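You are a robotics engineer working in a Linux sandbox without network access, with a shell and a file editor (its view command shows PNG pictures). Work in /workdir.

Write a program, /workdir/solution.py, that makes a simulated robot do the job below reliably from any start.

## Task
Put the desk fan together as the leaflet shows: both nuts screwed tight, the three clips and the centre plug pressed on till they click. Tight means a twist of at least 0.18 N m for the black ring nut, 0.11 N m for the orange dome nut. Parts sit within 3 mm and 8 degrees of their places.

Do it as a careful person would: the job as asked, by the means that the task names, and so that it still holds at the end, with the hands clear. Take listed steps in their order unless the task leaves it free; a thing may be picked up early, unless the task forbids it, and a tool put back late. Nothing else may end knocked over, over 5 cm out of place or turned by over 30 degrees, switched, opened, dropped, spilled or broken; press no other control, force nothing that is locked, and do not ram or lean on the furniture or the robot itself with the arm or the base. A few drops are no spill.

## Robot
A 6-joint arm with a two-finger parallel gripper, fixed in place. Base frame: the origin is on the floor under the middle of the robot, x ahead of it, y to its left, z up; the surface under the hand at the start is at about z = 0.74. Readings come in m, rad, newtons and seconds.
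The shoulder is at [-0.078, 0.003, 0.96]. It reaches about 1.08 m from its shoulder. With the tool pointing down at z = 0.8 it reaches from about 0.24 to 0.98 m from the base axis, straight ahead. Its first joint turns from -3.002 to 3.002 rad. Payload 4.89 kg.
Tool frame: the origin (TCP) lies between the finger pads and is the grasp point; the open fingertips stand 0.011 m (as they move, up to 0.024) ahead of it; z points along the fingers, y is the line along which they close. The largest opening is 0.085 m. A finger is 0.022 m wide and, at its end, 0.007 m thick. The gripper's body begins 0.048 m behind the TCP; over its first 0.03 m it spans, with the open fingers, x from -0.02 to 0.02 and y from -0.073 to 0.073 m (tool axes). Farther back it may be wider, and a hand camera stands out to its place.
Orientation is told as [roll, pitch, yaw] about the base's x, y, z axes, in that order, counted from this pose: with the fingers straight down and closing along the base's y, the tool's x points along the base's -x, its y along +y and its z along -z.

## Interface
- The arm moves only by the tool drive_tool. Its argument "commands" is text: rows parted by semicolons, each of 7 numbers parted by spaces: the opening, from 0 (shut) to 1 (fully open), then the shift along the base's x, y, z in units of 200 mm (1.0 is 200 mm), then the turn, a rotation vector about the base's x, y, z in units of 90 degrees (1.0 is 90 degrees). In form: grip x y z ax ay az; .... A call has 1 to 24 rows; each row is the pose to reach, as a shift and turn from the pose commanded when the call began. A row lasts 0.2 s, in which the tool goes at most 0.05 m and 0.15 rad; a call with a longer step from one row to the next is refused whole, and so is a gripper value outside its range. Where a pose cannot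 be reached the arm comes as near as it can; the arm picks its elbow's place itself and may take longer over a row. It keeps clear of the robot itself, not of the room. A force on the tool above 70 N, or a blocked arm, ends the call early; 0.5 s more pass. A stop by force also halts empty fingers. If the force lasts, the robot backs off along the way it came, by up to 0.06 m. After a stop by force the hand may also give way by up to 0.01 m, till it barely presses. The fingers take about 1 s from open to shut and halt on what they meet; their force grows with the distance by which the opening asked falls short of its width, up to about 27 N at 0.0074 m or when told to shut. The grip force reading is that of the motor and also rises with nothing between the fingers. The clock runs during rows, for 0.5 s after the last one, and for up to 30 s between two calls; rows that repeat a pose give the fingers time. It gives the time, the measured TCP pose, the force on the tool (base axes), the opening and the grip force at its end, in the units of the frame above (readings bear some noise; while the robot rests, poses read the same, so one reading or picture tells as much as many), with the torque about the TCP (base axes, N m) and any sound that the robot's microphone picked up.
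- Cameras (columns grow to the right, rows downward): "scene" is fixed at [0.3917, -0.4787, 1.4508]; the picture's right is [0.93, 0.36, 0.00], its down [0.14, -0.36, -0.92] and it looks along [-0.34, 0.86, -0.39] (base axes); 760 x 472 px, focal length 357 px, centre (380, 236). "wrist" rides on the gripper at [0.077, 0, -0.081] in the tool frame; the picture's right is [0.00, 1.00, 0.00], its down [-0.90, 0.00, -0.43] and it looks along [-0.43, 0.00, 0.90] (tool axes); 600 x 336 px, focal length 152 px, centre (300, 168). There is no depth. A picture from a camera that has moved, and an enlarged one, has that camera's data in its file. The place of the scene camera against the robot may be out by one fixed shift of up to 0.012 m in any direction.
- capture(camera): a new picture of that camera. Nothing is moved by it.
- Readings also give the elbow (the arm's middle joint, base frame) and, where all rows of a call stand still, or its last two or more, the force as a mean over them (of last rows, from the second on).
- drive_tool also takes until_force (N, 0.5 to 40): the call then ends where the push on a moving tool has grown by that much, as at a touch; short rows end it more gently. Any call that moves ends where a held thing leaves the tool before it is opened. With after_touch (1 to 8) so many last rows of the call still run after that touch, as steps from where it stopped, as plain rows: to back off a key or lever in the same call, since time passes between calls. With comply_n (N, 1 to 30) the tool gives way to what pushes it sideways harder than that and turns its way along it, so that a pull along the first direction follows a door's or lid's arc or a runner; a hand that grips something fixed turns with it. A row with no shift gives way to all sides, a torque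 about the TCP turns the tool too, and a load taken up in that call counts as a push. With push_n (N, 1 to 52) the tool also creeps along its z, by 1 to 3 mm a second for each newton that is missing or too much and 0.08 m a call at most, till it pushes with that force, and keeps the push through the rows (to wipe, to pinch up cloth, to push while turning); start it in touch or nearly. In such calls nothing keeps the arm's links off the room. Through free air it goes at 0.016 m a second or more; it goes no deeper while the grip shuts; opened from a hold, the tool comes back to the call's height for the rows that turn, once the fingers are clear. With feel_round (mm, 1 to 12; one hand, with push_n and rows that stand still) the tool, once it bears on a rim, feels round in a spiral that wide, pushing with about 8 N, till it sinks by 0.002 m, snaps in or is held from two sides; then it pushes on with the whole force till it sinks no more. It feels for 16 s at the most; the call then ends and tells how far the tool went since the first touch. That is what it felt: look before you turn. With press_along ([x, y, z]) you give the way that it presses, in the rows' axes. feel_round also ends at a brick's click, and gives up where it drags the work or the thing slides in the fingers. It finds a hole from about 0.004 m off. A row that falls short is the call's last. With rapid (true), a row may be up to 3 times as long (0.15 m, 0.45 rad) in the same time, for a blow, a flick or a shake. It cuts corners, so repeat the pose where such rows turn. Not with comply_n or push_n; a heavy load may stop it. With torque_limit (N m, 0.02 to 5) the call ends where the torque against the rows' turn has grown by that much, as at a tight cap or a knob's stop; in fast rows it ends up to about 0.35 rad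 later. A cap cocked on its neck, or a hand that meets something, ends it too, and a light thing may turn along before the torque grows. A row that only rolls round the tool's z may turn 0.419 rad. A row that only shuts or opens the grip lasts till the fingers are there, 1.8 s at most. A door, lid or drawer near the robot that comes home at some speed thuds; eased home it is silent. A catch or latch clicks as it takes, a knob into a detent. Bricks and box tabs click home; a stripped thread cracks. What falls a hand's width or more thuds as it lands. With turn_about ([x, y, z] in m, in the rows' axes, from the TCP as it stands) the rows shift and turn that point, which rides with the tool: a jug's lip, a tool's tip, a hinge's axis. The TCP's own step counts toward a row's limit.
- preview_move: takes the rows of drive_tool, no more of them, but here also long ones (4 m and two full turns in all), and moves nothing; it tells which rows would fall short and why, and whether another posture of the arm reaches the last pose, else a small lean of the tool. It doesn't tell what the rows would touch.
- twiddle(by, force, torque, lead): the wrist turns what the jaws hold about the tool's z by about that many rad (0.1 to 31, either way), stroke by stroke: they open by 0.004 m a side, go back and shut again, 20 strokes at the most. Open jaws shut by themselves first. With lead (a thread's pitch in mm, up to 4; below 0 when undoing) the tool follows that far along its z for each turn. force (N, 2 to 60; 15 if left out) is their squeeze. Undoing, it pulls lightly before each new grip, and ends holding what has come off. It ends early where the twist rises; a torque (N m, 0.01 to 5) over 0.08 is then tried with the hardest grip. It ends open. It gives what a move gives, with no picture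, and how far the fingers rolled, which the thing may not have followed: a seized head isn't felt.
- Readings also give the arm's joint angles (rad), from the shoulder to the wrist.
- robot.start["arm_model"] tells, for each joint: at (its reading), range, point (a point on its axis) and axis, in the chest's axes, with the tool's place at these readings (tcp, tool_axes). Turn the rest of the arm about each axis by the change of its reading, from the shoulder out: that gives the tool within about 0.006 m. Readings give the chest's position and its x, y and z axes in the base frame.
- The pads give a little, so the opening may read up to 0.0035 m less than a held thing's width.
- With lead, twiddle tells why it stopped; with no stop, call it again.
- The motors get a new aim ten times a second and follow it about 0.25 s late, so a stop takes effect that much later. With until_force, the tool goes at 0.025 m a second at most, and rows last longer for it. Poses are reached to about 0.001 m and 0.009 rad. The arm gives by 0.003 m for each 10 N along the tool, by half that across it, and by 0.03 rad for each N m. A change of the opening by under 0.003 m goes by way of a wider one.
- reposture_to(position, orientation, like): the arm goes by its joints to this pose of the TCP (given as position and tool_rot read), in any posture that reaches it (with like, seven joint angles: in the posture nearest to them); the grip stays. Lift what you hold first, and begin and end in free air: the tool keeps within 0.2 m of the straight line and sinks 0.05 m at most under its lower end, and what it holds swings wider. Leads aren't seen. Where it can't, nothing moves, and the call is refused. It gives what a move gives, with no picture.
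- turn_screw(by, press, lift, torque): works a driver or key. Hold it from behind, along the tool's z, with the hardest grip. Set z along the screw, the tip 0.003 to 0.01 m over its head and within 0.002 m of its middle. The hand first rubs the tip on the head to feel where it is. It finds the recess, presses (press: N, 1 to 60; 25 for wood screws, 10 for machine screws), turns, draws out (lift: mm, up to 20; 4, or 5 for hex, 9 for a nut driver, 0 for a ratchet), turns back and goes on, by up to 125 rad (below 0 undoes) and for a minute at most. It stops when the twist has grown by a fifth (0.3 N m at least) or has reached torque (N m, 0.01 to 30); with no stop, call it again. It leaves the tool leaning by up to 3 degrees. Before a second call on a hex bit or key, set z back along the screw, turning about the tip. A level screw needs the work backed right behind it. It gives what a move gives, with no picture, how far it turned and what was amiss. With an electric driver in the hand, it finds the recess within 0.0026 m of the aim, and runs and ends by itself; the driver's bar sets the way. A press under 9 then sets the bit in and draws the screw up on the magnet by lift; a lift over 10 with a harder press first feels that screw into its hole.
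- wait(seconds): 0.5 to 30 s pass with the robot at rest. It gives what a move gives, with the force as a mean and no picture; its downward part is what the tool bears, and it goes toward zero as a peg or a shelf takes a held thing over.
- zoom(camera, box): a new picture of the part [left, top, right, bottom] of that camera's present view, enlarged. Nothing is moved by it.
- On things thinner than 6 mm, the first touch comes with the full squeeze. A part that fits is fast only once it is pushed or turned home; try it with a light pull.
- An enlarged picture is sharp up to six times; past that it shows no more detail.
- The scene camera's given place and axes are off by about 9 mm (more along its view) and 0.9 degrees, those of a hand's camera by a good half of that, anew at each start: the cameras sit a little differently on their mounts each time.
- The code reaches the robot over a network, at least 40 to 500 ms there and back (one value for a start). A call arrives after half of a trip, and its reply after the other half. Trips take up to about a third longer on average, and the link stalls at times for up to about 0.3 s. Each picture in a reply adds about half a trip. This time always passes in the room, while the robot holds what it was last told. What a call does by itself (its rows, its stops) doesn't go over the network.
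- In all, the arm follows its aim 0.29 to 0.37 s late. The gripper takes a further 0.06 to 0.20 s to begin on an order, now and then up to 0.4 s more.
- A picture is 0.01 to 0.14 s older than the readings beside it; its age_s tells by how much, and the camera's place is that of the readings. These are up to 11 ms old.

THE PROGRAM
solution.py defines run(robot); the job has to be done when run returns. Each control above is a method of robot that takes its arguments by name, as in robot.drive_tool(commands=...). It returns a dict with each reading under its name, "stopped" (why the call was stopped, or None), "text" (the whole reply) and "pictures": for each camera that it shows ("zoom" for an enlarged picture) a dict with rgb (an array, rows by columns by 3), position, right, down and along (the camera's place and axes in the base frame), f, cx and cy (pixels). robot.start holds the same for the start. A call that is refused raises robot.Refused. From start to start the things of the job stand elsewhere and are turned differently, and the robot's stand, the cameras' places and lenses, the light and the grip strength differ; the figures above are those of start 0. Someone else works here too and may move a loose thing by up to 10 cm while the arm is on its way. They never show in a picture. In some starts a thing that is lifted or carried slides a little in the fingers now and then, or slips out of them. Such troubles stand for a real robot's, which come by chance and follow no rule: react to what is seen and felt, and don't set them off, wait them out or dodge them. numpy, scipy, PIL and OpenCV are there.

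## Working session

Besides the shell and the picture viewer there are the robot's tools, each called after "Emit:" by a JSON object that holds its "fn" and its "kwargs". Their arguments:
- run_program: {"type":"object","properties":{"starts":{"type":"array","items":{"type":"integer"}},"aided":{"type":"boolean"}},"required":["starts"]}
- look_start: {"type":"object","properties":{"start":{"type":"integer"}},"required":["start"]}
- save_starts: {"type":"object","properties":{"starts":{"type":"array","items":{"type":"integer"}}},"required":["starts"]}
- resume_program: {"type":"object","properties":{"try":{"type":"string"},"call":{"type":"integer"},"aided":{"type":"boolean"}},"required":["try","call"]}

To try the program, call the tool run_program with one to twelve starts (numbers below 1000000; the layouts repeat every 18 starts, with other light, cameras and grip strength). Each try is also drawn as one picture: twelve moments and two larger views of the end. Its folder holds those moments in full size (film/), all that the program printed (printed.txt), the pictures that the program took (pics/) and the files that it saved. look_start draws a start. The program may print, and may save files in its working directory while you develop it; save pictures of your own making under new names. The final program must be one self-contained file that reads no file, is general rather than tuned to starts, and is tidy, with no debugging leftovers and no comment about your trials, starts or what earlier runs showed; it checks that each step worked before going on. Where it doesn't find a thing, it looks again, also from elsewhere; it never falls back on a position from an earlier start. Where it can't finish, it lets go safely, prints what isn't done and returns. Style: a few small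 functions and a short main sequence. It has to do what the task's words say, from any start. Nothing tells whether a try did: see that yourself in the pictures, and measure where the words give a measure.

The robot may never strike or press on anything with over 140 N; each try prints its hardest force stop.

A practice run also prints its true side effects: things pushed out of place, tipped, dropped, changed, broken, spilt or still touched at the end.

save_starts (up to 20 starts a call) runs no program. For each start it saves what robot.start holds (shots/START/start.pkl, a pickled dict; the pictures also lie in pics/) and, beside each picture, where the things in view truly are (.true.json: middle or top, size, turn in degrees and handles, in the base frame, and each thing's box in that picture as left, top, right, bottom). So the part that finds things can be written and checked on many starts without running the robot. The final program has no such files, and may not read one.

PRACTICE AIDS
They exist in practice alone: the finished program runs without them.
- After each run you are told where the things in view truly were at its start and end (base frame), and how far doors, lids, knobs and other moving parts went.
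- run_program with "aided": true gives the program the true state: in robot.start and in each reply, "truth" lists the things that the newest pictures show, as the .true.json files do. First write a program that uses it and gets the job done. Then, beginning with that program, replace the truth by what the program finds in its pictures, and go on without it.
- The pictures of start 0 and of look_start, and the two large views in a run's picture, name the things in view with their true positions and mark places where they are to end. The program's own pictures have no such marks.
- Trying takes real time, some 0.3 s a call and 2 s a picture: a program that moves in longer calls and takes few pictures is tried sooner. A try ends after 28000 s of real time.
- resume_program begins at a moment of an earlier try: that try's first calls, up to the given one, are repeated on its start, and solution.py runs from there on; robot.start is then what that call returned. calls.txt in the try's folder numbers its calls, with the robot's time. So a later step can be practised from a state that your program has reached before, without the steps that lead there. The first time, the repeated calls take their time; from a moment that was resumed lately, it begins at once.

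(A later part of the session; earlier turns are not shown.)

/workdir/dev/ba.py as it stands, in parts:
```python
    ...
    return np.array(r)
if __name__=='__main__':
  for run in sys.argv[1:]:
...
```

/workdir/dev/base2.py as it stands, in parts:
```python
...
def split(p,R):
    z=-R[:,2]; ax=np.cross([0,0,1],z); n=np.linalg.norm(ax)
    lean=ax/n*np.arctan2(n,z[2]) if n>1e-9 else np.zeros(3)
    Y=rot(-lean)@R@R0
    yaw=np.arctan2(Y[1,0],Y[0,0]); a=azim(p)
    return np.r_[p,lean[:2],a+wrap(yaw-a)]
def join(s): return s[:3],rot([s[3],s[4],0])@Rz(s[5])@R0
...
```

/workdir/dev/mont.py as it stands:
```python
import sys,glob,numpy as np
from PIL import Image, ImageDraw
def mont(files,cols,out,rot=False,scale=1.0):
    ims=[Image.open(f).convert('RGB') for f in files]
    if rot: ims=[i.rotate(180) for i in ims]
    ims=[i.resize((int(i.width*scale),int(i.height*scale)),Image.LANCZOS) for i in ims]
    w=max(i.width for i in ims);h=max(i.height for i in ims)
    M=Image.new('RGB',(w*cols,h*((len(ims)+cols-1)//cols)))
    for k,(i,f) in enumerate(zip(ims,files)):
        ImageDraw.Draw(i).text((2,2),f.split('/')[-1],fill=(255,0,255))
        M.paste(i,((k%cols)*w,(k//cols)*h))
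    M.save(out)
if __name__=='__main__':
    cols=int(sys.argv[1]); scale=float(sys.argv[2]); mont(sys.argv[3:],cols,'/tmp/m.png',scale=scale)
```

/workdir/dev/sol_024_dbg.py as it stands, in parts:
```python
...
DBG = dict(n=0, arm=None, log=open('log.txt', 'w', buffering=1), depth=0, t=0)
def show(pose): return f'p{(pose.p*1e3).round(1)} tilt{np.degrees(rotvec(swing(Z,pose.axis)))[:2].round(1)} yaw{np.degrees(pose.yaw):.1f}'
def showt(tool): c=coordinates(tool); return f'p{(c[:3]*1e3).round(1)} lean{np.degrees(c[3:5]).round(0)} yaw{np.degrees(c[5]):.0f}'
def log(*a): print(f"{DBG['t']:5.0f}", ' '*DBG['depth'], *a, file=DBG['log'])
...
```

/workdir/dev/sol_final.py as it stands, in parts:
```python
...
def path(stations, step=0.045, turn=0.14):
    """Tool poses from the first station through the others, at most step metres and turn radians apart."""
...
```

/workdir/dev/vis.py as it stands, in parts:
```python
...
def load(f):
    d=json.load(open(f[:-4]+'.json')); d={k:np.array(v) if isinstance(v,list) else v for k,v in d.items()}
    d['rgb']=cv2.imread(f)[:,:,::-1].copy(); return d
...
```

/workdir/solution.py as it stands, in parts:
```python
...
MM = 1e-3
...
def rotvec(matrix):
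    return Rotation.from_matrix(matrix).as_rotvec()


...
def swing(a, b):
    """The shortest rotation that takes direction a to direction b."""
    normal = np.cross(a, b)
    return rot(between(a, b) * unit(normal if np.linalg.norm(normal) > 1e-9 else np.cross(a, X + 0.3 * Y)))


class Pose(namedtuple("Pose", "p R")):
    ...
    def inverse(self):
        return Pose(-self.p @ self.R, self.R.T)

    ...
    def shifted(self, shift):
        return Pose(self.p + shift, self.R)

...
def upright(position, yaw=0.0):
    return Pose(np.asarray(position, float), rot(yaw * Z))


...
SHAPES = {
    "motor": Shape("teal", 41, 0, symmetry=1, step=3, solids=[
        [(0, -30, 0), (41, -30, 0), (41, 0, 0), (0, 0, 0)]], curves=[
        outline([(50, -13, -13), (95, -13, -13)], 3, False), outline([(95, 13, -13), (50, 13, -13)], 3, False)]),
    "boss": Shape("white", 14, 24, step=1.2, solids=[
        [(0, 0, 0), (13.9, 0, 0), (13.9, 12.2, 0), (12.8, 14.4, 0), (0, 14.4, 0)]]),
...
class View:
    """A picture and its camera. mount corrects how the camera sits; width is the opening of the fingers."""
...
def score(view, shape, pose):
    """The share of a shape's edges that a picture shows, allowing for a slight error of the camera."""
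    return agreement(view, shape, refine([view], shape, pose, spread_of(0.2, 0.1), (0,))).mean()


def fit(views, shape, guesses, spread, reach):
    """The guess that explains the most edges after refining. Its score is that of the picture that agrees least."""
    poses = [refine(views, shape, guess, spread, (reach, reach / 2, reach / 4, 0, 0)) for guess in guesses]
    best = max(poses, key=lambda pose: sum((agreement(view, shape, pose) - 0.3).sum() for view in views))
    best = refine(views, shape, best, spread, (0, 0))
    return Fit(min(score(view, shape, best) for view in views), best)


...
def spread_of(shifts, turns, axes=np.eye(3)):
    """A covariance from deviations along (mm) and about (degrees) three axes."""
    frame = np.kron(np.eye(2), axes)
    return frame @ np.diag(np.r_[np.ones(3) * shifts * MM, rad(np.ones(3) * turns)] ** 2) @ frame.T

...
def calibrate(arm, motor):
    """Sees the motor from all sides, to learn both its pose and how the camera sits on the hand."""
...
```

Emit:
{"fn": "run_program", "kwargs": {"starts": [204,205,206,207,208,209,210,211,212,213,214,215]}}

```text
start 204: the program ran to its end; ended at 761 s after 386 calls; force stops 0; side effects: none; picture: runs/032_start204/film.png
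truly, at the start (base frame, m): back guard middle [0.088, 0.612, 0.779], turned 20.0 degrees; blue rotor middle [-0.054, 0.494, 0.765], turned 0.0 degrees; front guard middle [0.508, 0.611, 0.774], turned 112.0 degrees; black ring nut middle [0.324, 0.398, 0.755], turned 142.0 degrees; orange dome nut middle [0.224, 0.428, 0.76], turned -103.0 degrees; teal centre plug middle [0.725, 0.466, 0.763], turned 70.0 degrees; fan body middle [0.3, 0.585, 0.812], turned 0.0 degrees; fan kit board middle [0.3, 0.57, 0.772], turned 0.0 degrees
truly, at the end (base frame, m): back guard middle [0.298, 0.526, 0.841], turned -2.0 degrees; blue rotor middle [0.301, 0.537, 0.851], turned -30.0 degrees; front guard middle [0.306, 0.539, 0.876], turned 118.0 degrees; black ring nut middle [0.298, 0.534, 0.824], turned 159.0 degrees; teal stud clip middle [0.216, 0.585, 0.866], turned -14.0 degrees; teal stud clip middle [0.384, 0.58, 0.866], turned 72.0 degrees; teal stud clip middle [0.295, 0.438, 0.866], turned -52.0 degrees; teal centre plug middle [0.299, 0.535, 0.899], turned 88.0 degrees; fan body middle [0.3, 0.584, 0.812], turned -2.0 degrees; fan kit board middle [0.3, 0.57, 0.772], turned 0.0 degrees; fan leaflet middle [0.277, 0.849, 0.873], turned -1.0 degrees
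The fan is put together.

start 205: the program ran to its end; ended at 833 s after 412 calls; force stops 0; side effects: none; picture: runs/032_start205/film.png
truly, at the start (base frame, m): back guard middle [0.138, 0.612, 0.779], turned 20.0 degrees; blue rotor middle [-0.083, 0.541, 0.765], turned 162.0 degrees; front guard middle [0.563, 0.612, 0.774], turned -15.0 degrees; black ring nut middle [0.183, 0.366, 0.747], turned 45.0 degrees; orange dome nut middle [0.408, 0.44, 0.76], turned 131.0 degrees; teal stud clip middle [0.749, 0.624, 0.76], turned -19.0 degrees; teal stud clip middle [0.526, 0.392, 0.748], turned 130.0 degrees; teal stud clip middle [0.78, 0.447, 0.76], turned 166.0 degrees; teal centre plug middle [0.449, 0.374, 0.751], turned 116.0 degrees; fan body middle [0.35, 0.585, 0.812], turned 0.0 degrees; fan kit board middle [0.35, 0.57, 0.772], turned 0.0 degrees
truly, at the end (base frame, m): back guard middle [0.352, 0.527, 0.841], turned 1.0 degrees; blue rotor middle [0.348, 0.535, 0.851], turned 116.0 degrees; front guard middle [0.353, 0.527, 0.876], turned 1.0 degrees; black ring nut middle [0.352, 0.536, 0.824], turned -12.0 degrees; teal stud clip middle [0.267, 0.582, 0.866], turned -85.0 degrees; teal stud clip middle [0.354, 0.439, 0.866], turned 154.0 degrees; teal stud clip middle [0.434, 0.586, 0.866], turned -7.0 degrees; teal centre plug middle [0.353, 0.536, 0.899], turned 129.0 degrees; fan body middle [0.35, 0.586, 0.812], turned 2.0 degrees; fan kit board middle [0.35, 0.57, 0.772], turned 0.0 degrees; fan leaflet middle [0.35, 0.847, 0.873], turned 0.0 degrees
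The fan is put together.

start 206: the program ran to its end; ended at 980 s after 483 calls; force stops 0; side effects: none; picture: runs/032_start206/film.png
truly, at the start (base frame, m): back guard middle [0.088, 0.662, 0.779], turned 20.0 degrees; blue rotor middle [-0.116, 0.494, 0.765], turned -178.0 degrees; front guard middle [0.476, 0.663, 0.774], turned 177.0 degrees; black ring nut middle [0.072, 0.486, 0.759], turned 83.0 degrees; orange dome nut middle [0.336, 0.425, 0.749], turned -135.0 degrees; teal stud clip middle [0.625, 0.533, 0.76], turned -57.0 degrees; teal stud clip middle [0.78, 0.584, 0.748], turned -139.0 degrees; teal centre plug middle [0.689, 0.524, 0.763], turned 135.0 degrees
truly, at the end (base frame, m): back guard middle [0.302, 0.575, 0.841], turned 0.0 degrees; blue rotor middle [0.298, 0.581, 0.851], turned 145.0 degrees; front guard middle [0.295, 0.588, 0.876], turned -120.0 degrees; black ring nut middle [0.302, 0.584, 0.824], turned 60.0 degrees; teal stud clip middle [0.302, 0.487, 0.866], turned -112.0 degrees; teal stud clip middle [0.386, 0.632, 0.866], turned 122.0 degrees; teal stud clip middle [0.219, 0.632, 0.866], turned 154.0 degrees; teal centre plug middle [0.302, 0.584, 0.899], turned 163.0 degrees; fan body middle [0.302, 0.634, 0.812], turned 0.0 degrees; fan kit board middle [0.3, 0.62, 0.772], turned 0.0 degrees; fan leaflet middle [0.3, 0.897, 0.873], turned 0.0 degrees
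The fan is put together.

start 207: the program ran to its end; ended at 846 s after 449 calls; force stops 0; side effects: none; picture: runs/032_start207/film.png
truly, at the start (base frame, m): back guard middle [0.238, 0.612, 0.779], turned 20.0 degrees; blue rotor middle [0.023, 0.426, 0.765], turned 12.0 degrees; front guard middle [0.69, 0.598, 0.774], turned 102.0 degrees; black ring nut middle [0.245, 0.44, 0.759], turned 43.0 degrees; orange dome nut middle [0.531, 0.705, 0.76], turned -166.0 degrees; teal stud clip middle [0.861, 0.583, 0.76], turned 168.0 degrees; teal stud clip middle [0.465, 0.443, 0.76], turned 106.0 degrees; teal stud clip middle [0.53, 0.517, 0.76], turned 152.0 degrees; teal centre plug middle [0.623, 0.416, 0.763], turned 141.0 degrees
truly, at the end (base frame, m): back guard middle [0.448, 0.525, 0.841], turned -1.0 degrees; blue rotor middle [0.452, 0.537, 0.851], turned -28.0 degrees; front guard middle [0.456, 0.538, 0.876], turned 120.0 degrees; black ring nut middle [0.449, 0.534, 0.824], turned 31.0 degrees; teal stud clip middle [0.365, 0.583, 0.866], turned 168.0 degrees; teal stud clip middle [0.448, 0.438, 0.866], turned 174.0 degrees; teal stud clip middle [0.532, 0.582, 0.866], turned -26.0 degrees; teal centre plug middle [0.449, 0.534, 0.899], turned 154.0 degrees; fan body middle [0.449, 0.584, 0.812], turned 0.0 degrees; fan kit board middle [0.45, 0.57, 0.772], turned 0.0 degrees; fan leaflet middle [0.45, 0.847, 0.873], turned 0.0 degrees
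The fan is put together.

start 208: the program ran to its end; ended at 933 s after 436 calls; force stops 0; side effects: none; picture: runs/032_start208/film.png
truly, at the start (base frame, m): back guard middle [0.188, 0.662, 0.779], turned 20.0 degrees; blue rotor middle [0.046, 0.544, 0.765], turned 0.0 degrees; front guard middle [0.576, 0.666, 0.774], turned 80.0 degrees; black ring nut middle [0.504, 0.427, 0.747], turned 117.0 degrees; orange dome nut middle [0.346, 0.473, 0.76], turned -58.0 degrees; teal stud clip middle [0.386, 0.488, 0.76], turned -38.0 degrees; teal stud clip middle [0.429, 0.498, 0.76], turned -136.0 degrees; teal stud clip middle [0.701, 0.467, 0.76], turned -175.0 degrees; teal centre plug middle [0.799, 0.635, 0.763], turned -92.0 degrees; fan body middle [0.4, 0.635, 0.812], turned 0.0 degrees
truly, at the end (base frame, m): back guard middle [0.398, 0.575, 0.841], turned -1.0 degrees; blue rotor middle [0.402, 0.587, 0.851], turned -29.0 degrees; front guard middle [0.406, 0.589, 0.876], turned 119.0 degrees; black ring nut middle [0.399, 0.584, 0.824], turned 102.0 degrees; teal stud clip middle [0.396, 0.487, 0.866], turned 27.0 degrees; teal stud clip middle [0.483, 0.63, 0.866], turned 32.0 degrees; teal stud clip middle [0.316, 0.634, 0.866], turned 121.0 degrees; teal centre plug middle [0.398, 0.585, 0.899], turned -80.0 degrees; fan body middle [0.4, 0.634, 0.812], turned -1.0 degrees; fan kit board middle [0.4, 0.62, 0.772], turned 0.0 degrees; fan leaflet middle [0.4, 0.897, 0.873], turned 0.0 degrees
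The dome nut slipped out of the fingers.
The fan is put together.

start 209: the program ran to its end; ended at 820 s after 427 calls; force stops 0; side effects: none; picture: runs/032_start209/film.png
truly, at the start (base frame, m): back guard middle [0.088, 0.612, 0.779], turned 20.0 degrees; blue rotor middle [-0.054, 0.494, 0.765], turned 0.0 degrees; front guard middle [0.486, 0.598, 0.774], turned -103.0 degrees; black ring nut middle [0.308, 0.423, 0.759], turned -51.0 degrees; orange dome nut middle [0.418, 0.373, 0.748], turned -103.0 degrees; teal stud clip middle [0.658, 0.382, 0.748], turned 132.0 degrees; teal stud clip middle [0.469, 0.461, 0.76], turned 105.0 degrees; teal stud clip middle [0.674, 0.435, 0.76], turned -86.0 degrees; teal centre plug middle [0.733, 0.452, 0.763], turned 8.0 degrees; fan body middle [0.3, 0.585, 0.812], turned 0.0 degrees; fan kit board middle [0.3, 0.57, 0.772], turned 0.0 degrees
truly, at the end (base frame, m): back guard middle [0.299, 0.527, 0.841], turned -2.0 degrees; blue rotor middle [0.302, 0.539, 0.851], turned -29.0 degrees; front guard middle [0.293, 0.54, 0.876], turned -122.0 degrees; black ring nut middle [0.299, 0.536, 0.824], turned -40.0 degrees; teal stud clip middle [0.296, 0.439, 0.866], turned 175.0 degrees; teal stud clip middle [0.217, 0.587, 0.866], turned 33.0 degrees; teal stud clip middle [0.384, 0.581, 0.866], turned 88.0 degrees; teal centre plug middle [0.3, 0.536, 0.899], turned 46.0 degrees; fan body middle [0.301, 0.586, 0.812], turned -2.0 degrees; fan kit board middle [0.3, 0.57, 0.772], turned 0.0 degrees; fan leaflet middle [0.3, 0.847, 0.873], turned 0.0 degrees
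The fan is put together.

start 210: the program ran to its end; ended at 864 s after 443 calls; force stops 0; side effects: none; picture: runs/032_start210/film.png
truly, at the start (base frame, m): back guard middle [0.238, 0.612, 0.779], turned 20.0 degrees; blue rotor middle [0.096, 0.494, 0.765], turned 0.0 degrees; front guard middle [0.706, 0.628, 0.774], turned 5.0 degrees; black ring nut middle [0.385, 0.43, 0.759], turned -80.0 degrees; orange dome nut middle [0.481, 0.713, 0.76], turned -157.0 degrees; teal stud clip middle [0.813, 0.356, 0.747], turned -4.0 degrees; teal stud clip middle [0.744, 0.365, 0.748], turned 14.0 degrees; teal stud clip middle [0.559, 0.427, 0.76], turned 144.0 degrees; teal centre plug middle [0.533, 0.376, 0.751], turned -150.0 degrees
truly, at the end (base frame, m): back guard middle [0.45, 0.524, 0.841], turned -1.0 degrees; blue rotor middle [0.452, 0.536, 0.851], turned -28.0 degrees; front guard middle [0.45, 0.525, 0.876], turned -1.0 degrees; black ring nut middle [0.45, 0.533, 0.824], turned -70.0 degrees; teal stud clip middle [0.449, 0.437, 0.866], turned 13.0 degrees; teal stud clip middle [0.535, 0.58, 0.866], turned -168.0 degrees; teal stud clip middle [0.368, 0.583, 0.866], turned 27.0 degrees; teal centre plug middle [0.45, 0.534, 0.899], turned -153.0 degrees; fan body middle [0.45, 0.583, 0.812], turned -1.0 degrees; fan kit board middle [0.45, 0.57, 0.772], turned 0.0 degrees; fan leaflet middle [0.45, 0.847, 0.873], turned 0.0 degrees
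The fan is put together.

start 211: the program ran to its end; ended at 959 s after 429 calls; force stops 0; side effects: none; picture: runs/032_start211/film.png
truly, at the start (base frame, m): back guard middle [0.138, 0.612, 0.779], turned 20.0 degrees; blue rotor middle [0.183, 0.374, 0.757], turned 98.0 degrees; front guard middle [0.563, 0.612, 0.774], turned -15.0 degrees; black ring nut middle [-0.026, 0.394, 0.754], turned 92.0 degrees; orange dome nut middle [0.292, 0.39, 0.748], turned -29.0 degrees; teal stud clip middle [0.783, 0.443, 0.76], turned -33.0 degrees; teal stud clip middle [0.409, 0.423, 0.76], turned 159.0 degrees; teal stud clip middle [0.524, 0.366, 0.748], turned -115.0 degrees; teal centre plug middle [0.724, 0.574, 0.763], turned -26.0 degrees; fan body middle [0.35, 0.585, 0.812], turned 0.0 degrees; fan kit board middle [0.35, 0.57, 0.772], turned 0.0 degrees
truly, at the end (base frame, m): back guard middle [0.348, 0.525, 0.841], turned -2.0 degrees; blue rotor middle [0.345, 0.535, 0.851], turned 92.0 degrees; front guard middle [0.348, 0.525, 0.876], turned -2.0 degrees; black ring nut middle [0.349, 0.534, 0.824], turned -17.0 degrees; teal stud clip middle [0.267, 0.585, 0.866], turned -116.0 degrees; teal stud clip middle [0.345, 0.437, 0.866], turned 147.0 degrees; teal stud clip middle [0.434, 0.579, 0.866], turned 67.0 degrees; teal centre plug middle [0.348, 0.533, 0.899], turned -92.0 degrees; fan body middle [0.35, 0.584, 0.812], turned -1.0 degrees; fan kit board middle [0.35, 0.57, 0.772], turned 0.0 degrees; fan leaflet middle [0.35, 0.847, 0.873], turned 0.0 degrees
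The clip slipped out of the fingers.
The fan is put together.

start 212: the program ran to its end; ended at 696 s after 376 calls; force stops 0; side effects: none; picture: runs/032_start212/film.png
truly, at the start (base frame, m): back guard middle [0.657, 0.013, 0.779], turned 7.0 degrees; blue rotor middle [0.535, 0.243, 0.765], turned 45.0 degrees; front guard middle [0.662, -0.413, 0.774], turned -105.0 degrees; black ring nut middle [0.486, -0.318, 0.759], turned 146.0 degrees; orange dome nut middle [0.433, -0.46, 0.748], turned 149.0 degrees; teal stud clip middle [0.546, -0.613, 0.76], turned -152.0 degrees; teal stud clip middle [0.619, -0.667, 0.748], turned -56.0 degrees; teal stud clip middle [0.674, -0.606, 0.76], turned -73.0 degrees; teal centre plug middle [0.499, -0.59, 0.763], turned 16.0 degrees; fan body middle [0.635, -0.2, 0.812], turned -90.0 degrees; fan kit board middle [0.62, -0.2, 0.772], turned -90.0 degrees; fan leaflet middle [0.897, -0.206, 0.873], turned -90.0 degrees
truly, at the end (base frame, m): back guard middle [0.587, -0.206, 0.841], turned 28.0 degrees; blue rotor middle [0.585, -0.195, 0.851], turned -12.0 degrees; front guard middle [0.574, -0.198, 0.876], turned -92.0 degrees; black ring nut middle [0.583, -0.199, 0.824], turned 103.0 degrees; teal stud clip middle [0.629, -0.283, 0.866], turned -24.0 degrees; teal stud clip middle [0.486, -0.196, 0.866], turned 2.0 degrees; teal stud clip middle [0.633, -0.116, 0.866], turned -149.0 degrees; teal centre plug middle [0.583, -0.198, 0.899], turned 40.0 degrees; fan body middle [0.633, -0.2, 0.812], turned -91.0 degrees; fan kit board middle [0.62, -0.2, 0.772], turned -90.0 degrees; fan leaflet middle [0.897, -0.206, 0.873], turned -90.0 degrees
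The fan is put together.

start 213: the program ran to its end; ended at 1032 s after 521 calls; force stops 0; side effects: none; picture: runs/032_start213/film.png
truly, at the start (base frame, m): back guard middle [0.83, -0.318, 0.779], turned -115.0 degrees; blue rotor middle [0.92, -0.075, 0.763], turned 32.0 degrees; front guard middle [0.555, -0.584, 0.774], turned -141.0 degrees; black ring nut middle [0.501, -0.372, 0.759], turned -117.0 degrees; orange dome nut middle [0.263, -0.559, 0.748], turned -153.0 degrees; teal stud clip middle [0.38, -0.463, 0.747], turned -132.0 degrees; teal stud clip middle [0.382, -0.431, 0.748], turned 92.0 degrees; teal stud clip middle [0.393, -0.735, 0.76], turned -139.0 degrees; teal centre plug middle [0.341, -0.78, 0.751], turned 48.0 degrees
truly, at the end (base frame, m): back guard middle [0.62, -0.41, 0.841], turned -134.0 degrees; blue rotor middle [0.628, -0.412, 0.851], turned -4.0 degrees; front guard middle [0.62, -0.41, 0.876], turned -134.0 degrees; black ring nut middle [0.626, -0.416, 0.824], turned -112.0 degrees; teal stud clip middle [0.556, -0.349, 0.866], turned 136.0 degrees; teal stud clip middle [0.603, -0.509, 0.866], turned -122.0 degrees; teal stud clip middle [0.719, -0.389, 0.866], turned 130.0 degrees; teal centre plug middle [0.626, -0.416, 0.899], turned 136.0 degrees; fan body middle [0.662, -0.45, 0.812], turned -133.0 degrees; fan kit board middle [0.651, -0.439, 0.772], turned -135.0 degrees; fan leaflet middle [0.846, -0.634, 0.873], turned -135.0 degrees
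The back guard shifted in the fingers.
The back guard shifted in the fingers.
The rotor slipped out of the fingers.
The front guard slipped out of the fingers.
The clip slipped out of the fingers.
The fan is put together.

start 214: the program ran to its end; ended at 2159 s after 970 calls; force stops 0; side effects: none; picture: runs/032_start214/film.png
truly, at the start (base frame, m): back guard middle [0.138, 0.662, 0.779], turned 20.0 degrees; blue rotor middle [-0.082, 0.592, 0.765], turned 21.0 degrees; front guard middle [0.563, 0.662, 0.774], turned -15.0 degrees; black ring nut middle [0.214, 0.496, 0.759], turned 66.0 degrees; orange dome nut middle [0.765, 0.508, 0.76], turned -148.0 degrees; teal stud clip middle [0.598, 0.452, 0.748], turned -108.0 degrees; teal stud clip middle [0.418, 0.425, 0.748], turned 148.0 degrees; teal stud clip middle [0.747, 0.556, 0.76], turned -50.0 degrees; teal centre plug middle [0.66, 0.427, 0.751], turned 106.0 degrees; fan body middle [0.35, 0.635, 0.812], turned 0.0 degrees; fan kit board middle [0.35, 0.62, 0.772], turned 0.0 degrees
truly, at the end (base frame, m): back guard middle [0.35, 0.579, 0.841], turned -1.0 degrees; blue rotor middle [0.352, 0.59, 0.851], turned -28.0 degrees; front guard middle [0.343, 0.592, 0.876], turned -121.0 degrees; black ring nut middle [0.349, 0.587, 0.824], turned 50.0 degrees; teal stud clip middle [0.268, 0.638, 0.866], turned 131.0 degrees; teal stud clip middle [0.348, 0.491, 0.866], turned -166.0 degrees; teal stud clip middle [0.435, 0.634, 0.866], turned 68.0 degrees; teal centre plug middle [0.35, 0.588, 0.899], turned 64.0 degrees; fan body middle [0.35, 0.637, 0.812], turned -1.0 degrees; fan kit board middle [0.35, 0.621, 0.772], turned 0.0 degrees; fan leaflet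 middle [0.35, 0.897, 0.873], turned 0.0 degrees
The back guard shifted in the fingers.
The back guard shifted in the fingers.
The back guard shifted in the fingers.
The back guard shifted in the fingers.
The back guard shifted in the fingers.
The back guard shifted in the fingers.
The back guard shifted in the fingers.
The fan is put together.

start 215: the program ran to its end; ended at 848 s after 444 calls; force stops 0; side effects: none; picture: runs/032_start215/film.png
truly, at the start (base frame, m): back guard middle [0.138, 0.612, 0.779], turned 20.0 degrees; blue rotor middle [-0.062, 0.416, 0.765], turned -90.0 degrees; front guard middle [0.534, 0.604, 0.774], turned 94.0 degrees; black ring nut middle [-0.024, 0.532, 0.759], turned 13.0 degrees; orange dome nut middle [0.702, 0.641, 0.76], turned -46.0 degrees; teal stud clip middle [0.361, 0.434, 0.76], turned -122.0 degrees; teal stud clip middle [0.783, 0.505, 0.76], turned -175.0 degrees; teal stud clip middle [0.518, 0.382, 0.748], turned 22.0 degrees; teal centre plug middle [0.613, 0.396, 0.751], turned -56.0 degrees; fan body middle [0.35, 0.585, 0.812], turned 0.0 degrees; fan kit board middle [0.35, 0.57, 0.772], turned 0.0 degrees
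truly, at the end (base frame, m): back guard middle [0.349, 0.526, 0.841], turned -1.0 degrees; blue rotor middle [0.352, 0.532, 0.851], turned -122.0 degrees; front guard middle [0.356, 0.54, 0.876], turned 119.0 degrees; black ring nut middle [0.35, 0.535, 0.824], turned -33.0 degrees; teal stud clip middle [0.348, 0.439, 0.866], turned -59.0 degrees; teal stud clip middle [0.266, 0.584, 0.866], turned 135.0 degrees; teal stud clip middle [0.433, 0.582, 0.866], turned -60.0 degrees; teal centre plug middle [0.349, 0.535, 0.899], turned -99.0 degrees; fan body middle [0.35, 0.585, 0.812], turned 0.0 degrees; fan kit board middle [0.35, 0.57, 0.772], turned 0.0 degrees; fan leaflet middle [0.35, 0.847, 0.873], turned 0.0 degrees
The fan is put together.
```

View /workdir/runs/032_start214/film.png

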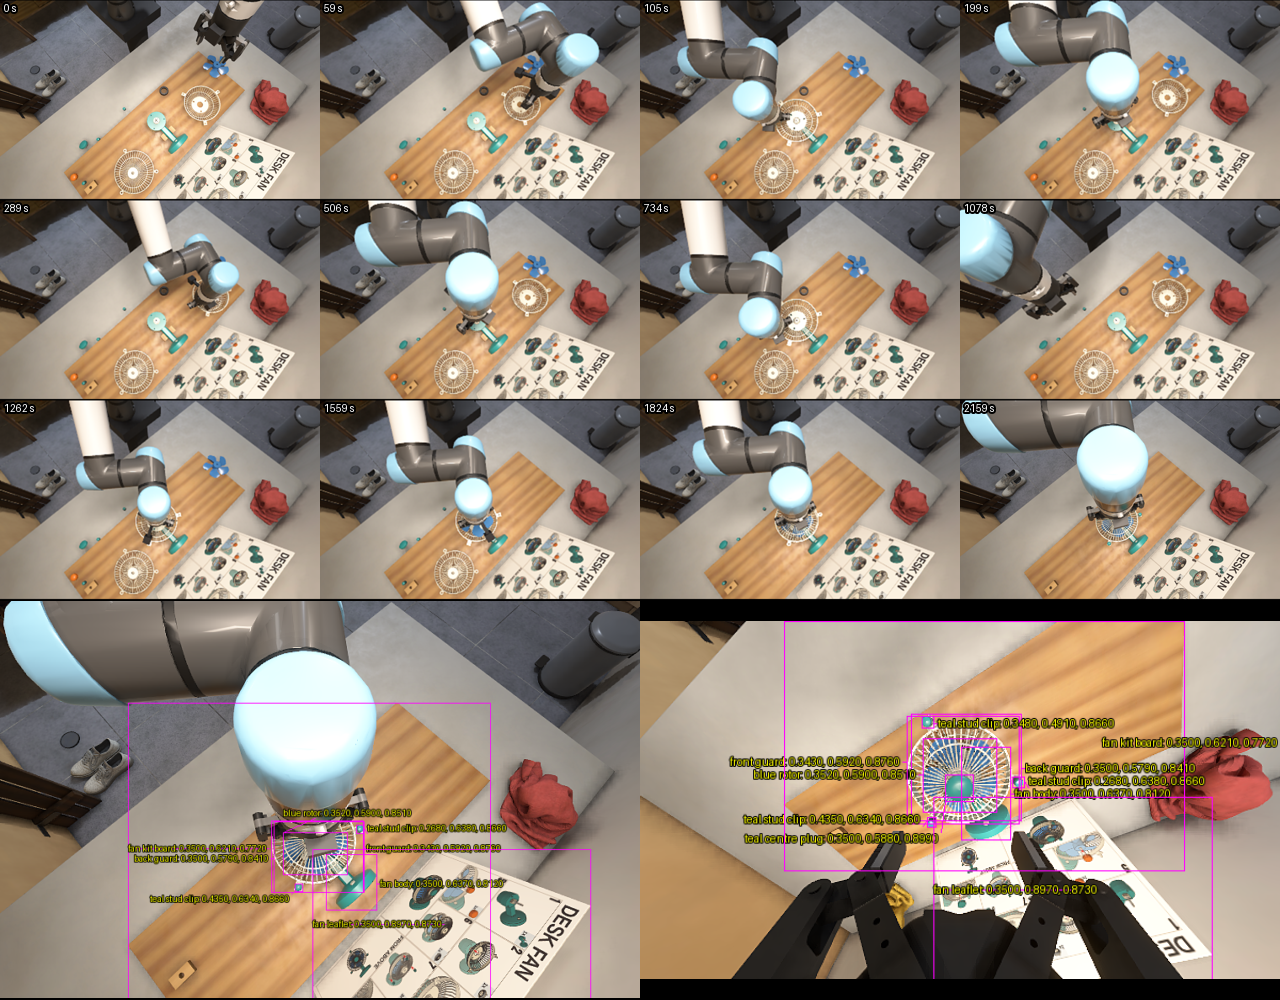

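```bash
cd /workdir
cat > dev/seq.py <<'E'
import json,glob,os,sys
run=sys.argv[1]; a,b=float(sys.argv[2]),float(sys.argv[3])
pics=sorted(glob.glob(run+'/pics/*.json'),key=lambda f:int(os.path.basename(f).split('_')[0]))
calls=[l.split() for l in open(run+'/calls.txt')]
pc=[c for c in calls if c[3] in('zoom','capture')]
pics=pics[len(pics)-len(pc):]
out=[]
for c,p in zip(pc,pics):
    if a<=float(c[1])<=b:
        j=json.load(open(p)); q=[j['position'][i]+0.12*j['along'][i] for i in range(3)]
        out.append('%.0fs %s(%d %d %d)'%(float(c[1]),os.path.basename(p)[:-5].replace('_zoom','z').replace('_wrist','W'),*[1000*x for x in q]))
print(' | '.join(out))
E
python3 dev/seq.py runs/032_start214 30 1600
```

```text
32s 021z(339 602 868) | 35s 023z(370 576 867) | 40s 026W(57 531 981) | 44s 028W(351 501 983) | 48s 031W(451 733 981) | 54s 033W(640 530 983) | 60s 037W(141 646 878) | 62s 039z(139 648 878) | 68s 042z(116 686 879) | 78s 045z(199 611 799) | 84s 050z(200 613 771) | 93s 055z(394 512 900) | 100s 060z(392 511 844) | 105s 064z(391 512 852) | 113s 070z(392 510 832) | 118s 073z(392 512 850) | 124s 078z(393 511 831) | 142s 088W(97 561 983) | 148s 091W(186 704 982) | 152s 093W(249 422 981) | 156s 096W(450 420 983) | 161s 098W(511 704 982) | 166s 101W(596 561 982) | 200s 104z(344 561 944) | 205s 106z(340 604 942) | 213s 109W(68 692 880) | 216s 111z(71 689 878) | 222s 113z(78 646 878) | 229s 116z(155 628 799) | 235s 120z(157 630 771) | 243s 125z(422 542 900) | 250s 128z(422 543 832) | 255s 131z(422 542 852) | 265s 139z(423 543 831) | 269s 142z(423 543 850) | 279s 150z(423 542 831) | 297s 159W(96 563 983) | 302s 161W(187 705 982) | 307s 164W(250 421 982) | 310s 166W(446 423 980) | 315s 168W(512 702 984) | 320s 170W(599 561 982) | 353s 173z(353 562 943) | 359s 175z(331 600 943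) | 366s 177W(62 687 878) | 369s 179z(63 685 878) | 374s 182z(83 647 879) | 381s 184z(155 627 800) | 387s 188z(156 630 770) | 396s 193z(423 542 898) | 407s 200z(423 543 832) | 412s 203z(422 544 851) | 420s 209z(422 542 831) | 425s 212z(423 543 850) | 432s 216z(423 543 830) | 449s 225W(96 564 981) | 454s 227W(187 702 983) | 460s 229W(248 421 983) | 463s 231W(447 421 982) | 468s 234W(512 705 982) | 473s 236W(599 561 982) | 506s 239z(353 562 943) | 512s 241z(330 599 944) | 520s 243W(61 689 879) | 524s 245z(63 685 878) | 529s 247z(84 647 878) | 537s 250z(153 631 799) | 543s 254z(155 629 771) | 552s 258z(421 543 897) | 564s 265z(423 542 832) | 569s 269z(423 542 850) | 576s 274z(423 541 832) | 581s 277z(422 542 850) | 586s 280z(424 541 830) | 605s 289W(100 562 981) | 610s 291W(184 705 983) | 615s 293W(249 421 983) | 618s 295W(446 420 984) | 623s 297W(512 706 981) | 628s 299W(598 560 981) | 661s 302z(353 561 944) | 667s 304z(331 600 944) | 674s 306W(66 686 879) | 676s 308z(63 686 879) | 682s 310z(85 649 877) | 689s 312z(155 629 799) | 694s 315z(156 630 772) | 703s 320z(424 544 900) | 714s 327z(423 542 833) | 719s 330z(422 543 852) | 729s 337z(423 542 833) | 734s 341z(423 542 852) | 744s 348z(424 543 831) | 761s 356W(96 562 982) | 766s 358W(188 703 982) | 771s 360W(247 420 983) | 775s 363W(449 421 982) | 780s 365W(512 703 982) | 784s 367W(598 563 981) | 818s 370z(344 563 944) | 823s 372z(338 604 943) | 830s 374W(71 692 880) | 833s 376z(69 692 877) | 838s 378z(77 649 878) | 845s 380z(155 630 800) | 850s 383z(154 631 770) | 859s 387z(423 543 898) | 870s 395z(423 542 832) | 875s 398z(424 542 850) | 885s 405z(423 542 832) | 889s 408z(423 542 850) | 898s 414z(424 542 830) | 915s 423W(100 562 981) | 920s 425W(182 704 982) | 925s 427W(249 421 982) | 929s 429W(448 419 983) | 934s 431W(511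 706 982) | 938s 433W(600 562 980) | 972s 436z(353 562 945) | 977s 438z(331 598 943) | 984s 440W(64 685 878) | 986s 442z(62 688 879) | 992s 444z(86 650 879) | 998s 446z(155 629 800) | 1003s 449z(156 630 771) | 1012s 453z(424 542 899) | 1023s 461z(423 543 833) | 1028s 464z(423 544 851) | 1033s 467z(423 542 833) | 1038s 470z(422 543 851) | 1048s 477z(424 543 831) | 1065s 485W(99 559 982) | 1070s 487W(185 705 982) | 1075s 489W(249 421 983) | 1078s 492W(447 421 981) | 1084s 494W(511 707 984) | 1088s 496W(601 560 980) | 1122s 498z(342 563 943) | 1127s 500z(340 603 943) | 1134s 502W(67 693 879) | 1137s 505z(68 693 878) | 1143s 507z(77 649 879) | 1149s 509z(155 630 799) | 1155s 513z(156 630 770) | 1164s 517z(422 542 899) | 1174s 523z(422 541 832) | 1179s 526z(422 543 850) | 1189s 533z(423 541 832) | 1199s 540z(344 559 878) | 1201s 542z(344 562 911) | 1205s 544W(211 475 814) | 1208s 546z(209 467 817) | 1214s 548z(190 501 815) | 1224s 550z(202 476 775) | 1229s 553z(201 475 747) | 1237s 557z(335 570 877) | 1242s 560z(336 569 831) | 1250s 567z(335 568 819) | 1258s 573z(334 567 856) | 1269s 580z(354 608 817) | 1284s 588z(356 607 817) | 1295s 593z(356 608 815) | 1306s 599z(354 608 814) | 1318s 604z(354 608 812) | 1330s 611z(354 608 812) | 1343s 617z(349 608 812) | 1363s 622z(326 586 854) | 1366s 624z(326 586 911) | 1371s 626W(-110 585 858) | 1373s 628z(-109 584 859) | 1379s 630z(-74 565 858) | 1385s 632z(-80 564 790) | 1390s 635z(-80 565 763) | 1399s 639z(334 571 891) | 1407s 645z(335 569 863) | 1411s 648z(334 571 886) | 1418s 651z(335 571 848) | 1423s 654z(336 573 886) | 1431s 658z(335 571 847) | 1440s 664z(331 570 886) | 1442s 666z(330 570 912) | 1447s 668W(749 490 812) | 1450s 670z(749 491 809) | 1455s 672z(755 527 809) | 1465s 674z(743 496 774) | 1471s 678z(744 496 747) | 1480s 683z(334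 569 882) | 1485s 687z(337 568 867) | 1492s 693z(335 568 904) | 1505s 700z(355 609 864) | 1517s 706z(355 608 864) | 1527s 711z(354 608 861) | 1539s 717z(355 608 861) | 1550s 722z(355 608 858) | 1560s 728z(354 608 857) | 1574s 735z(348 608 858) | 1592s 739z(326 586 904) | 1594s 741z(326 586 919) | 1598s 743W(552 664 879)
```

```bash
cd /workdir/runs/032_start214/pics && python3 /workdir/dev/mont.py 3 0.85 055_zoom.png 060_zoom.png 070_zoom.png 128_zoom.png 139_zoom.png 150_zoom.png 523_zoom.png 533_zoom.png 540_zoom.png
```

```text
(no output)
```

View /tmp/m.png

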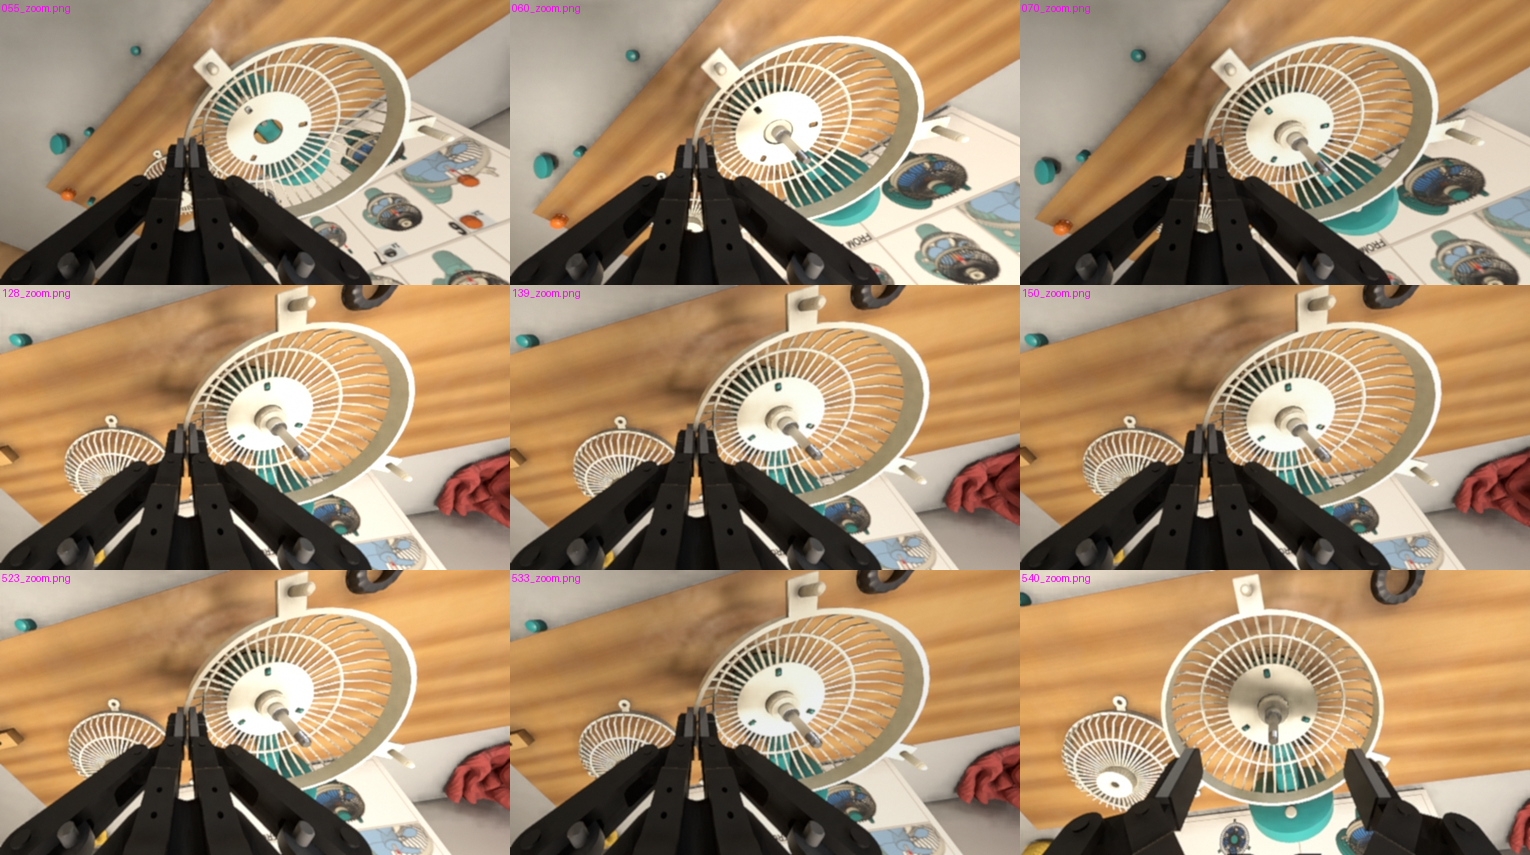

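```bash
cd /workdir && python3 dev/seq.py runs/032_start214 0 40 && cat dev/h.py | head -40; cat > /tmp/c214.py <<'E'
import sys,json,glob,os
exec(open('/workdir/solution.py').read())
from PIL import Image
np.set_printoptions(precision=2,suppress=True,linewidth=200)
def load(run,n,mount,width):
    f=glob.glob(f'/workdir/runs/{run}/pics/{n:03d}_*.json')[0]
    j=json.load(open(f)); j['rgb']=np.array(Image.open(f[:-5]+'.png').convert('RGB'))
    return View(j,mount,width)
def cal_ids(run):
    pics=sorted(glob.glob(f'/workdir/runs/{run}/pics/*.json'),key=lambda f:int(os.path.basename(f).split('_')[0]))
    kinds=''.join('z' if 'zoom' in p else 'W' for p in pics)
    i=kinds.index('zzzzzzzW')
    return [int(os.path.basename(p).split('_')[0]) for p in pics[i:i+7]]
class Fake:
    def __init__(s,views): s.views=iter(views); s.mount=np.zeros(6)
    def look(s,*a): return next(s.views)
def recal(run,motor):
    global travel
    travel=lambda *a:None
    views=[load(run,n,np.zeros(6),.085) for n in cal_ids(run)]
    arm=Fake(views); pose=calibrate(arm,motor)
    return arm.mount,pose,views
def show(pose): return f'p{(pose.p*1e3).round(1)} tilt{np.degrees(rotvec(swing(Z,pose.axis)))[:2].round(1)} yaw{np.degrees(pose.yaw):.1f}'
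if __name__=='__main__':
    run='032_start214'
    mount,fan,views=recal(run,upright([.35,.585,.814],np.pi/2))
    print(mount*1e3,show(fan),[round(score(v,SHAPES['boss'],fan),2) for v in views],[round(score(v,SHAPES['motor'],fan),2) for v in views])
    for n in (70,78,128,139,150,200,209,216,265,274,280,523,533):
        v=load(run,n,mount,.003)
        home=upright([.35,.586,.814],np.pi/2+np.pi)
        f=fit([v],SHAPES['back guard'],[home.shifted(k*MM*Z) for k in (0,3,6)],spread_of(8,8),.006)
        print(n,'%.2f'%f.score,show(f.pose),'tool z %.1f'%(v.tool.p[2]*1e3), (v.tool.inverse()@f.pose).p*1e3)
    v=load(run,540,mount,.085); f=fit([v],SHAPES['back guard'],[home],spread_of((3,3,5),6),.005); print(540,f.score,show(f.pose))
E
python3 /tmp/c214.py
```

```text
3s 002W(90 445 1088) | 6s 005W(338 694 1022) | 7s 006z(338 694 1022) | 9s 008z(342 574 1065) | 15s 011z(307 624 844) | 19s 013z(421 548 779) | 24s 016z(316 655 928) | 28s 018z(425 570 928) | 32s 021z(339 602 868) | 35s 023z(370 576 867) | 40s 026W(57 531 981)
exec(open('/workdir/dev/dbg2.py').read())
IDS,WIDES,OTHERS=pickle.load(open('/workdir/dev/set.pkl','rb'))
def mk(r): return View(vis.load(r[0]),r[1],r[2])
[ -1.    -1.7  -17.13   2.78  11.61  -5.56] p[349.7 584.9 813.8] tilt[-0.  0.] yaw89.8 [np.float64(0.51), np.float64(0.77), np.float64(0.73), np.float64(0.59), np.float64(0.65), np.float64(0.55), np.float64(0.76)] [np.float64(0.75), np.float64(0.36), np.float64(0.39), np.float64(0.89), np.float64(0.81), np.float64(0.73), np.float64(0.55)]
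70 0.72 p[350.  585.7 815. ] tilt[1.2 1.5] yaw-89.8 tool z 859.0 [ 2.65 82.83 45.52]
78 0.68 p[350.2 586.7 816. ] tilt[2.1 2.1] yaw-90.0 tool z 858.0 [ 2.96 83.33 43.36]
128 0.72 p[348.4 586.7 814.6] tilt[-0.   1.1] yaw-90.1 tool z 859.7 [ 2.7  82.32 46.61]
139 0.75 p[349.2 587.1 815.5] tilt[0.2 2.7] yaw-90.1 tool z 858.0 [ 2.88 82.7  45.16]
150 0.75 p[348.7 586.6 815.6] tilt[1.  2.6] yaw-90.1 tool z 858.1 [ 2.86 83.01 44.57]
200 0.74 p[349.3 586.9 814.2] tilt[0.  0.8] yaw-90.2 tool z 859.2 [ 2.9  82.71 45.32]
209 0.73 p[348.1 586.3 814.7] tilt[0.5 1.1] yaw-90.3 tool z 858.8 [ 2.77 82.67 45.07]
216 0.76 p[349.3 587.2 815.3] tilt[0.8 2.3] yaw-90.4 tool z 857.7 [ 2.68 83.38 42.93]
265 0.76 p[349.6 586.7 814.4] tilt[0.5 0.4] yaw-90.0 tool z 859.6 [ 1.31 82.6  45.21]
274 0.74 p[349.6 586.6 814.7] tilt[0.5 1.1] yaw-90.2 tool z 859.1 [ 1.46 82.79 44.79]
280 0.76 p[349.8 586.8 815.9] tilt[1.  3.1] yaw-90.3 tool z 857.4 [ 1.43 83.93 41.52]
523 0.76 p[349.5 586.9 814.4] tilt[0.3 0.5] yaw-90.4 tool z 859.5 [ 1.29 82.54 45.23]
533 0.74 p[350.1 586.7 814.7] tilt[0.5 1. ] yaw-90.4 tool z 859.1 [ 1.27 82.88 44.44]
540 0.7307731107322529 p[350.2 586.5 813.8] tilt[ 0.1 -0.1] yaw-90.4
```

```bash
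cd /workdir && python3 - <<'E'
import glob,re
import numpy as np
# per run: calibrated fan pose, and the guard height at each push
for r in sorted(glob.glob('runs/02[3-7]_*')):
    L=open(r+'/log.txt').read().splitlines()
    cal=[l for l in L if '< calibrate' in l][0]
    z0=float(re.search(r'p\[\s*\S+\s+\S+\s+([\d.]+)\s*\]',cal).group(1))
    i=next(k for k,l in enumerate(L) if '> mount back guard' in l); j=next((k for k,l in enumerate(L) if '> mount ring' in l),len(L))
    hs=[];last=None
    for l in L[i:j]:
        m=re.search(r'fit back guard \[\d+\] ([\d.]+) p\[\s*\S+\s+\S+\s+([\d.]+)\s*\] tilt\[([^\]]*)\]',l)
        if m and 808<float(m.group(2))<824: hs.append('%.1f'%(float(m.group(2))-z0))
    print(r[5:],z0,' '.join(hs),end=' | ')
E
```

```text
023_start72 813.8 0.3 0.0 | 023_start73 814.0 0.5 -0.3 | 023_start74 813.8 0.2 -0.2 | 023_start75 813.9 0.5 -0.3 | 023_start76 813.9 0.4 -0.1 | 023_start78 813.7 1.0 0.0 | 023_start80 814.1 0.1 -0.1 | 023_start81 813.7 0.5 0.0 | 023_start84 813.7 0.6 -0.1 | 023_start85 813.7 0.3 -0.2 | 023_start87 813.9 0.7 -0.2 | 023_start89 813.7 0.0 -0.6 | 024_start102 813.9 0.5 0.0 | 024_start107 814.0 0.6 -0.3 | 024_start77 813.7 0.2 -0.3 | 024_start79 813.7 0.3 -0.1 | 024_start82 813.7 1.2 -0.1 | 024_start83 814.1 0.4 -0.3 | 024_start86 813.9 1.3 0.1 | 024_start88 813.8 0.5 -0.2 | 024_start92 813.7 0.3 0.1 | 024_start93 813.9 0.3 -0.3 | 024_start98 813.9 0.4 -0.5 | 024_start99 813.9 0.1 -0.2 | 025_start110 813.8 0.8 0.1 | 025_start111 814.0 0.4 -0.2 | 025_start112 813.8 0.3 -0.4 | 025_start114 813.8 0.4 -0.2 | 025_start116 814.0 0.4 -0.5 | 025_start117 813.7 0.5 -0.3 | 025_start118 813.9 0.6 -0.1 | 025_start120 813.8 0.7 -0.2 | 025_start123 813.8 0.5 -0.1 | 025_start125 813.8 0.3 -0.2 | 025_start98 814.1 0.6 -0.6 | 025_start99 813.9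 0.3 -0.3 | 026_start126 813.8 0.4 -0.2 | 026_start127 813.9 0.8 0.0 | 026_start128 813.8 0.3 0.0 | 026_start131 813.9 0.6 -0.1 | 026_start133 813.7 0.2 -0.2 | 026_start135 813.7 0.3 0.0 | 026_start136 813.8 0.5 0.0 | 026_start139 813.8 0.5 -0.1 | 026_start140 813.7 0.7 -0.1 | 026_start141 813.9 0.7 -0.2 | 026_start142 814.1 0.5 -0.3 | 026_start99 813.7 0.4 -0.2 | 027_start147 813.9 0.7 0.0 | 027_start148 813.7 0.7 -0.3 | 027_start150 813.9 0.8 -0.2 | 027_start152 813.7 0.8 -0.2 | 027_start153 813.6 -0.1 -0.4 | 027_start155 813.9 1.0 -0.2 | 027_start156 813.9 8.8 0.7 -0.2 | 027_start159 813.8 1.3 0.2 | 027_start161 813.8 0.6 -0.1 | 027_start163 813.7 0.5 0.1 | 027_start164 813.7 1.2 -0.1 | 027_start172 813.9 1.3 -0.1 | 
```

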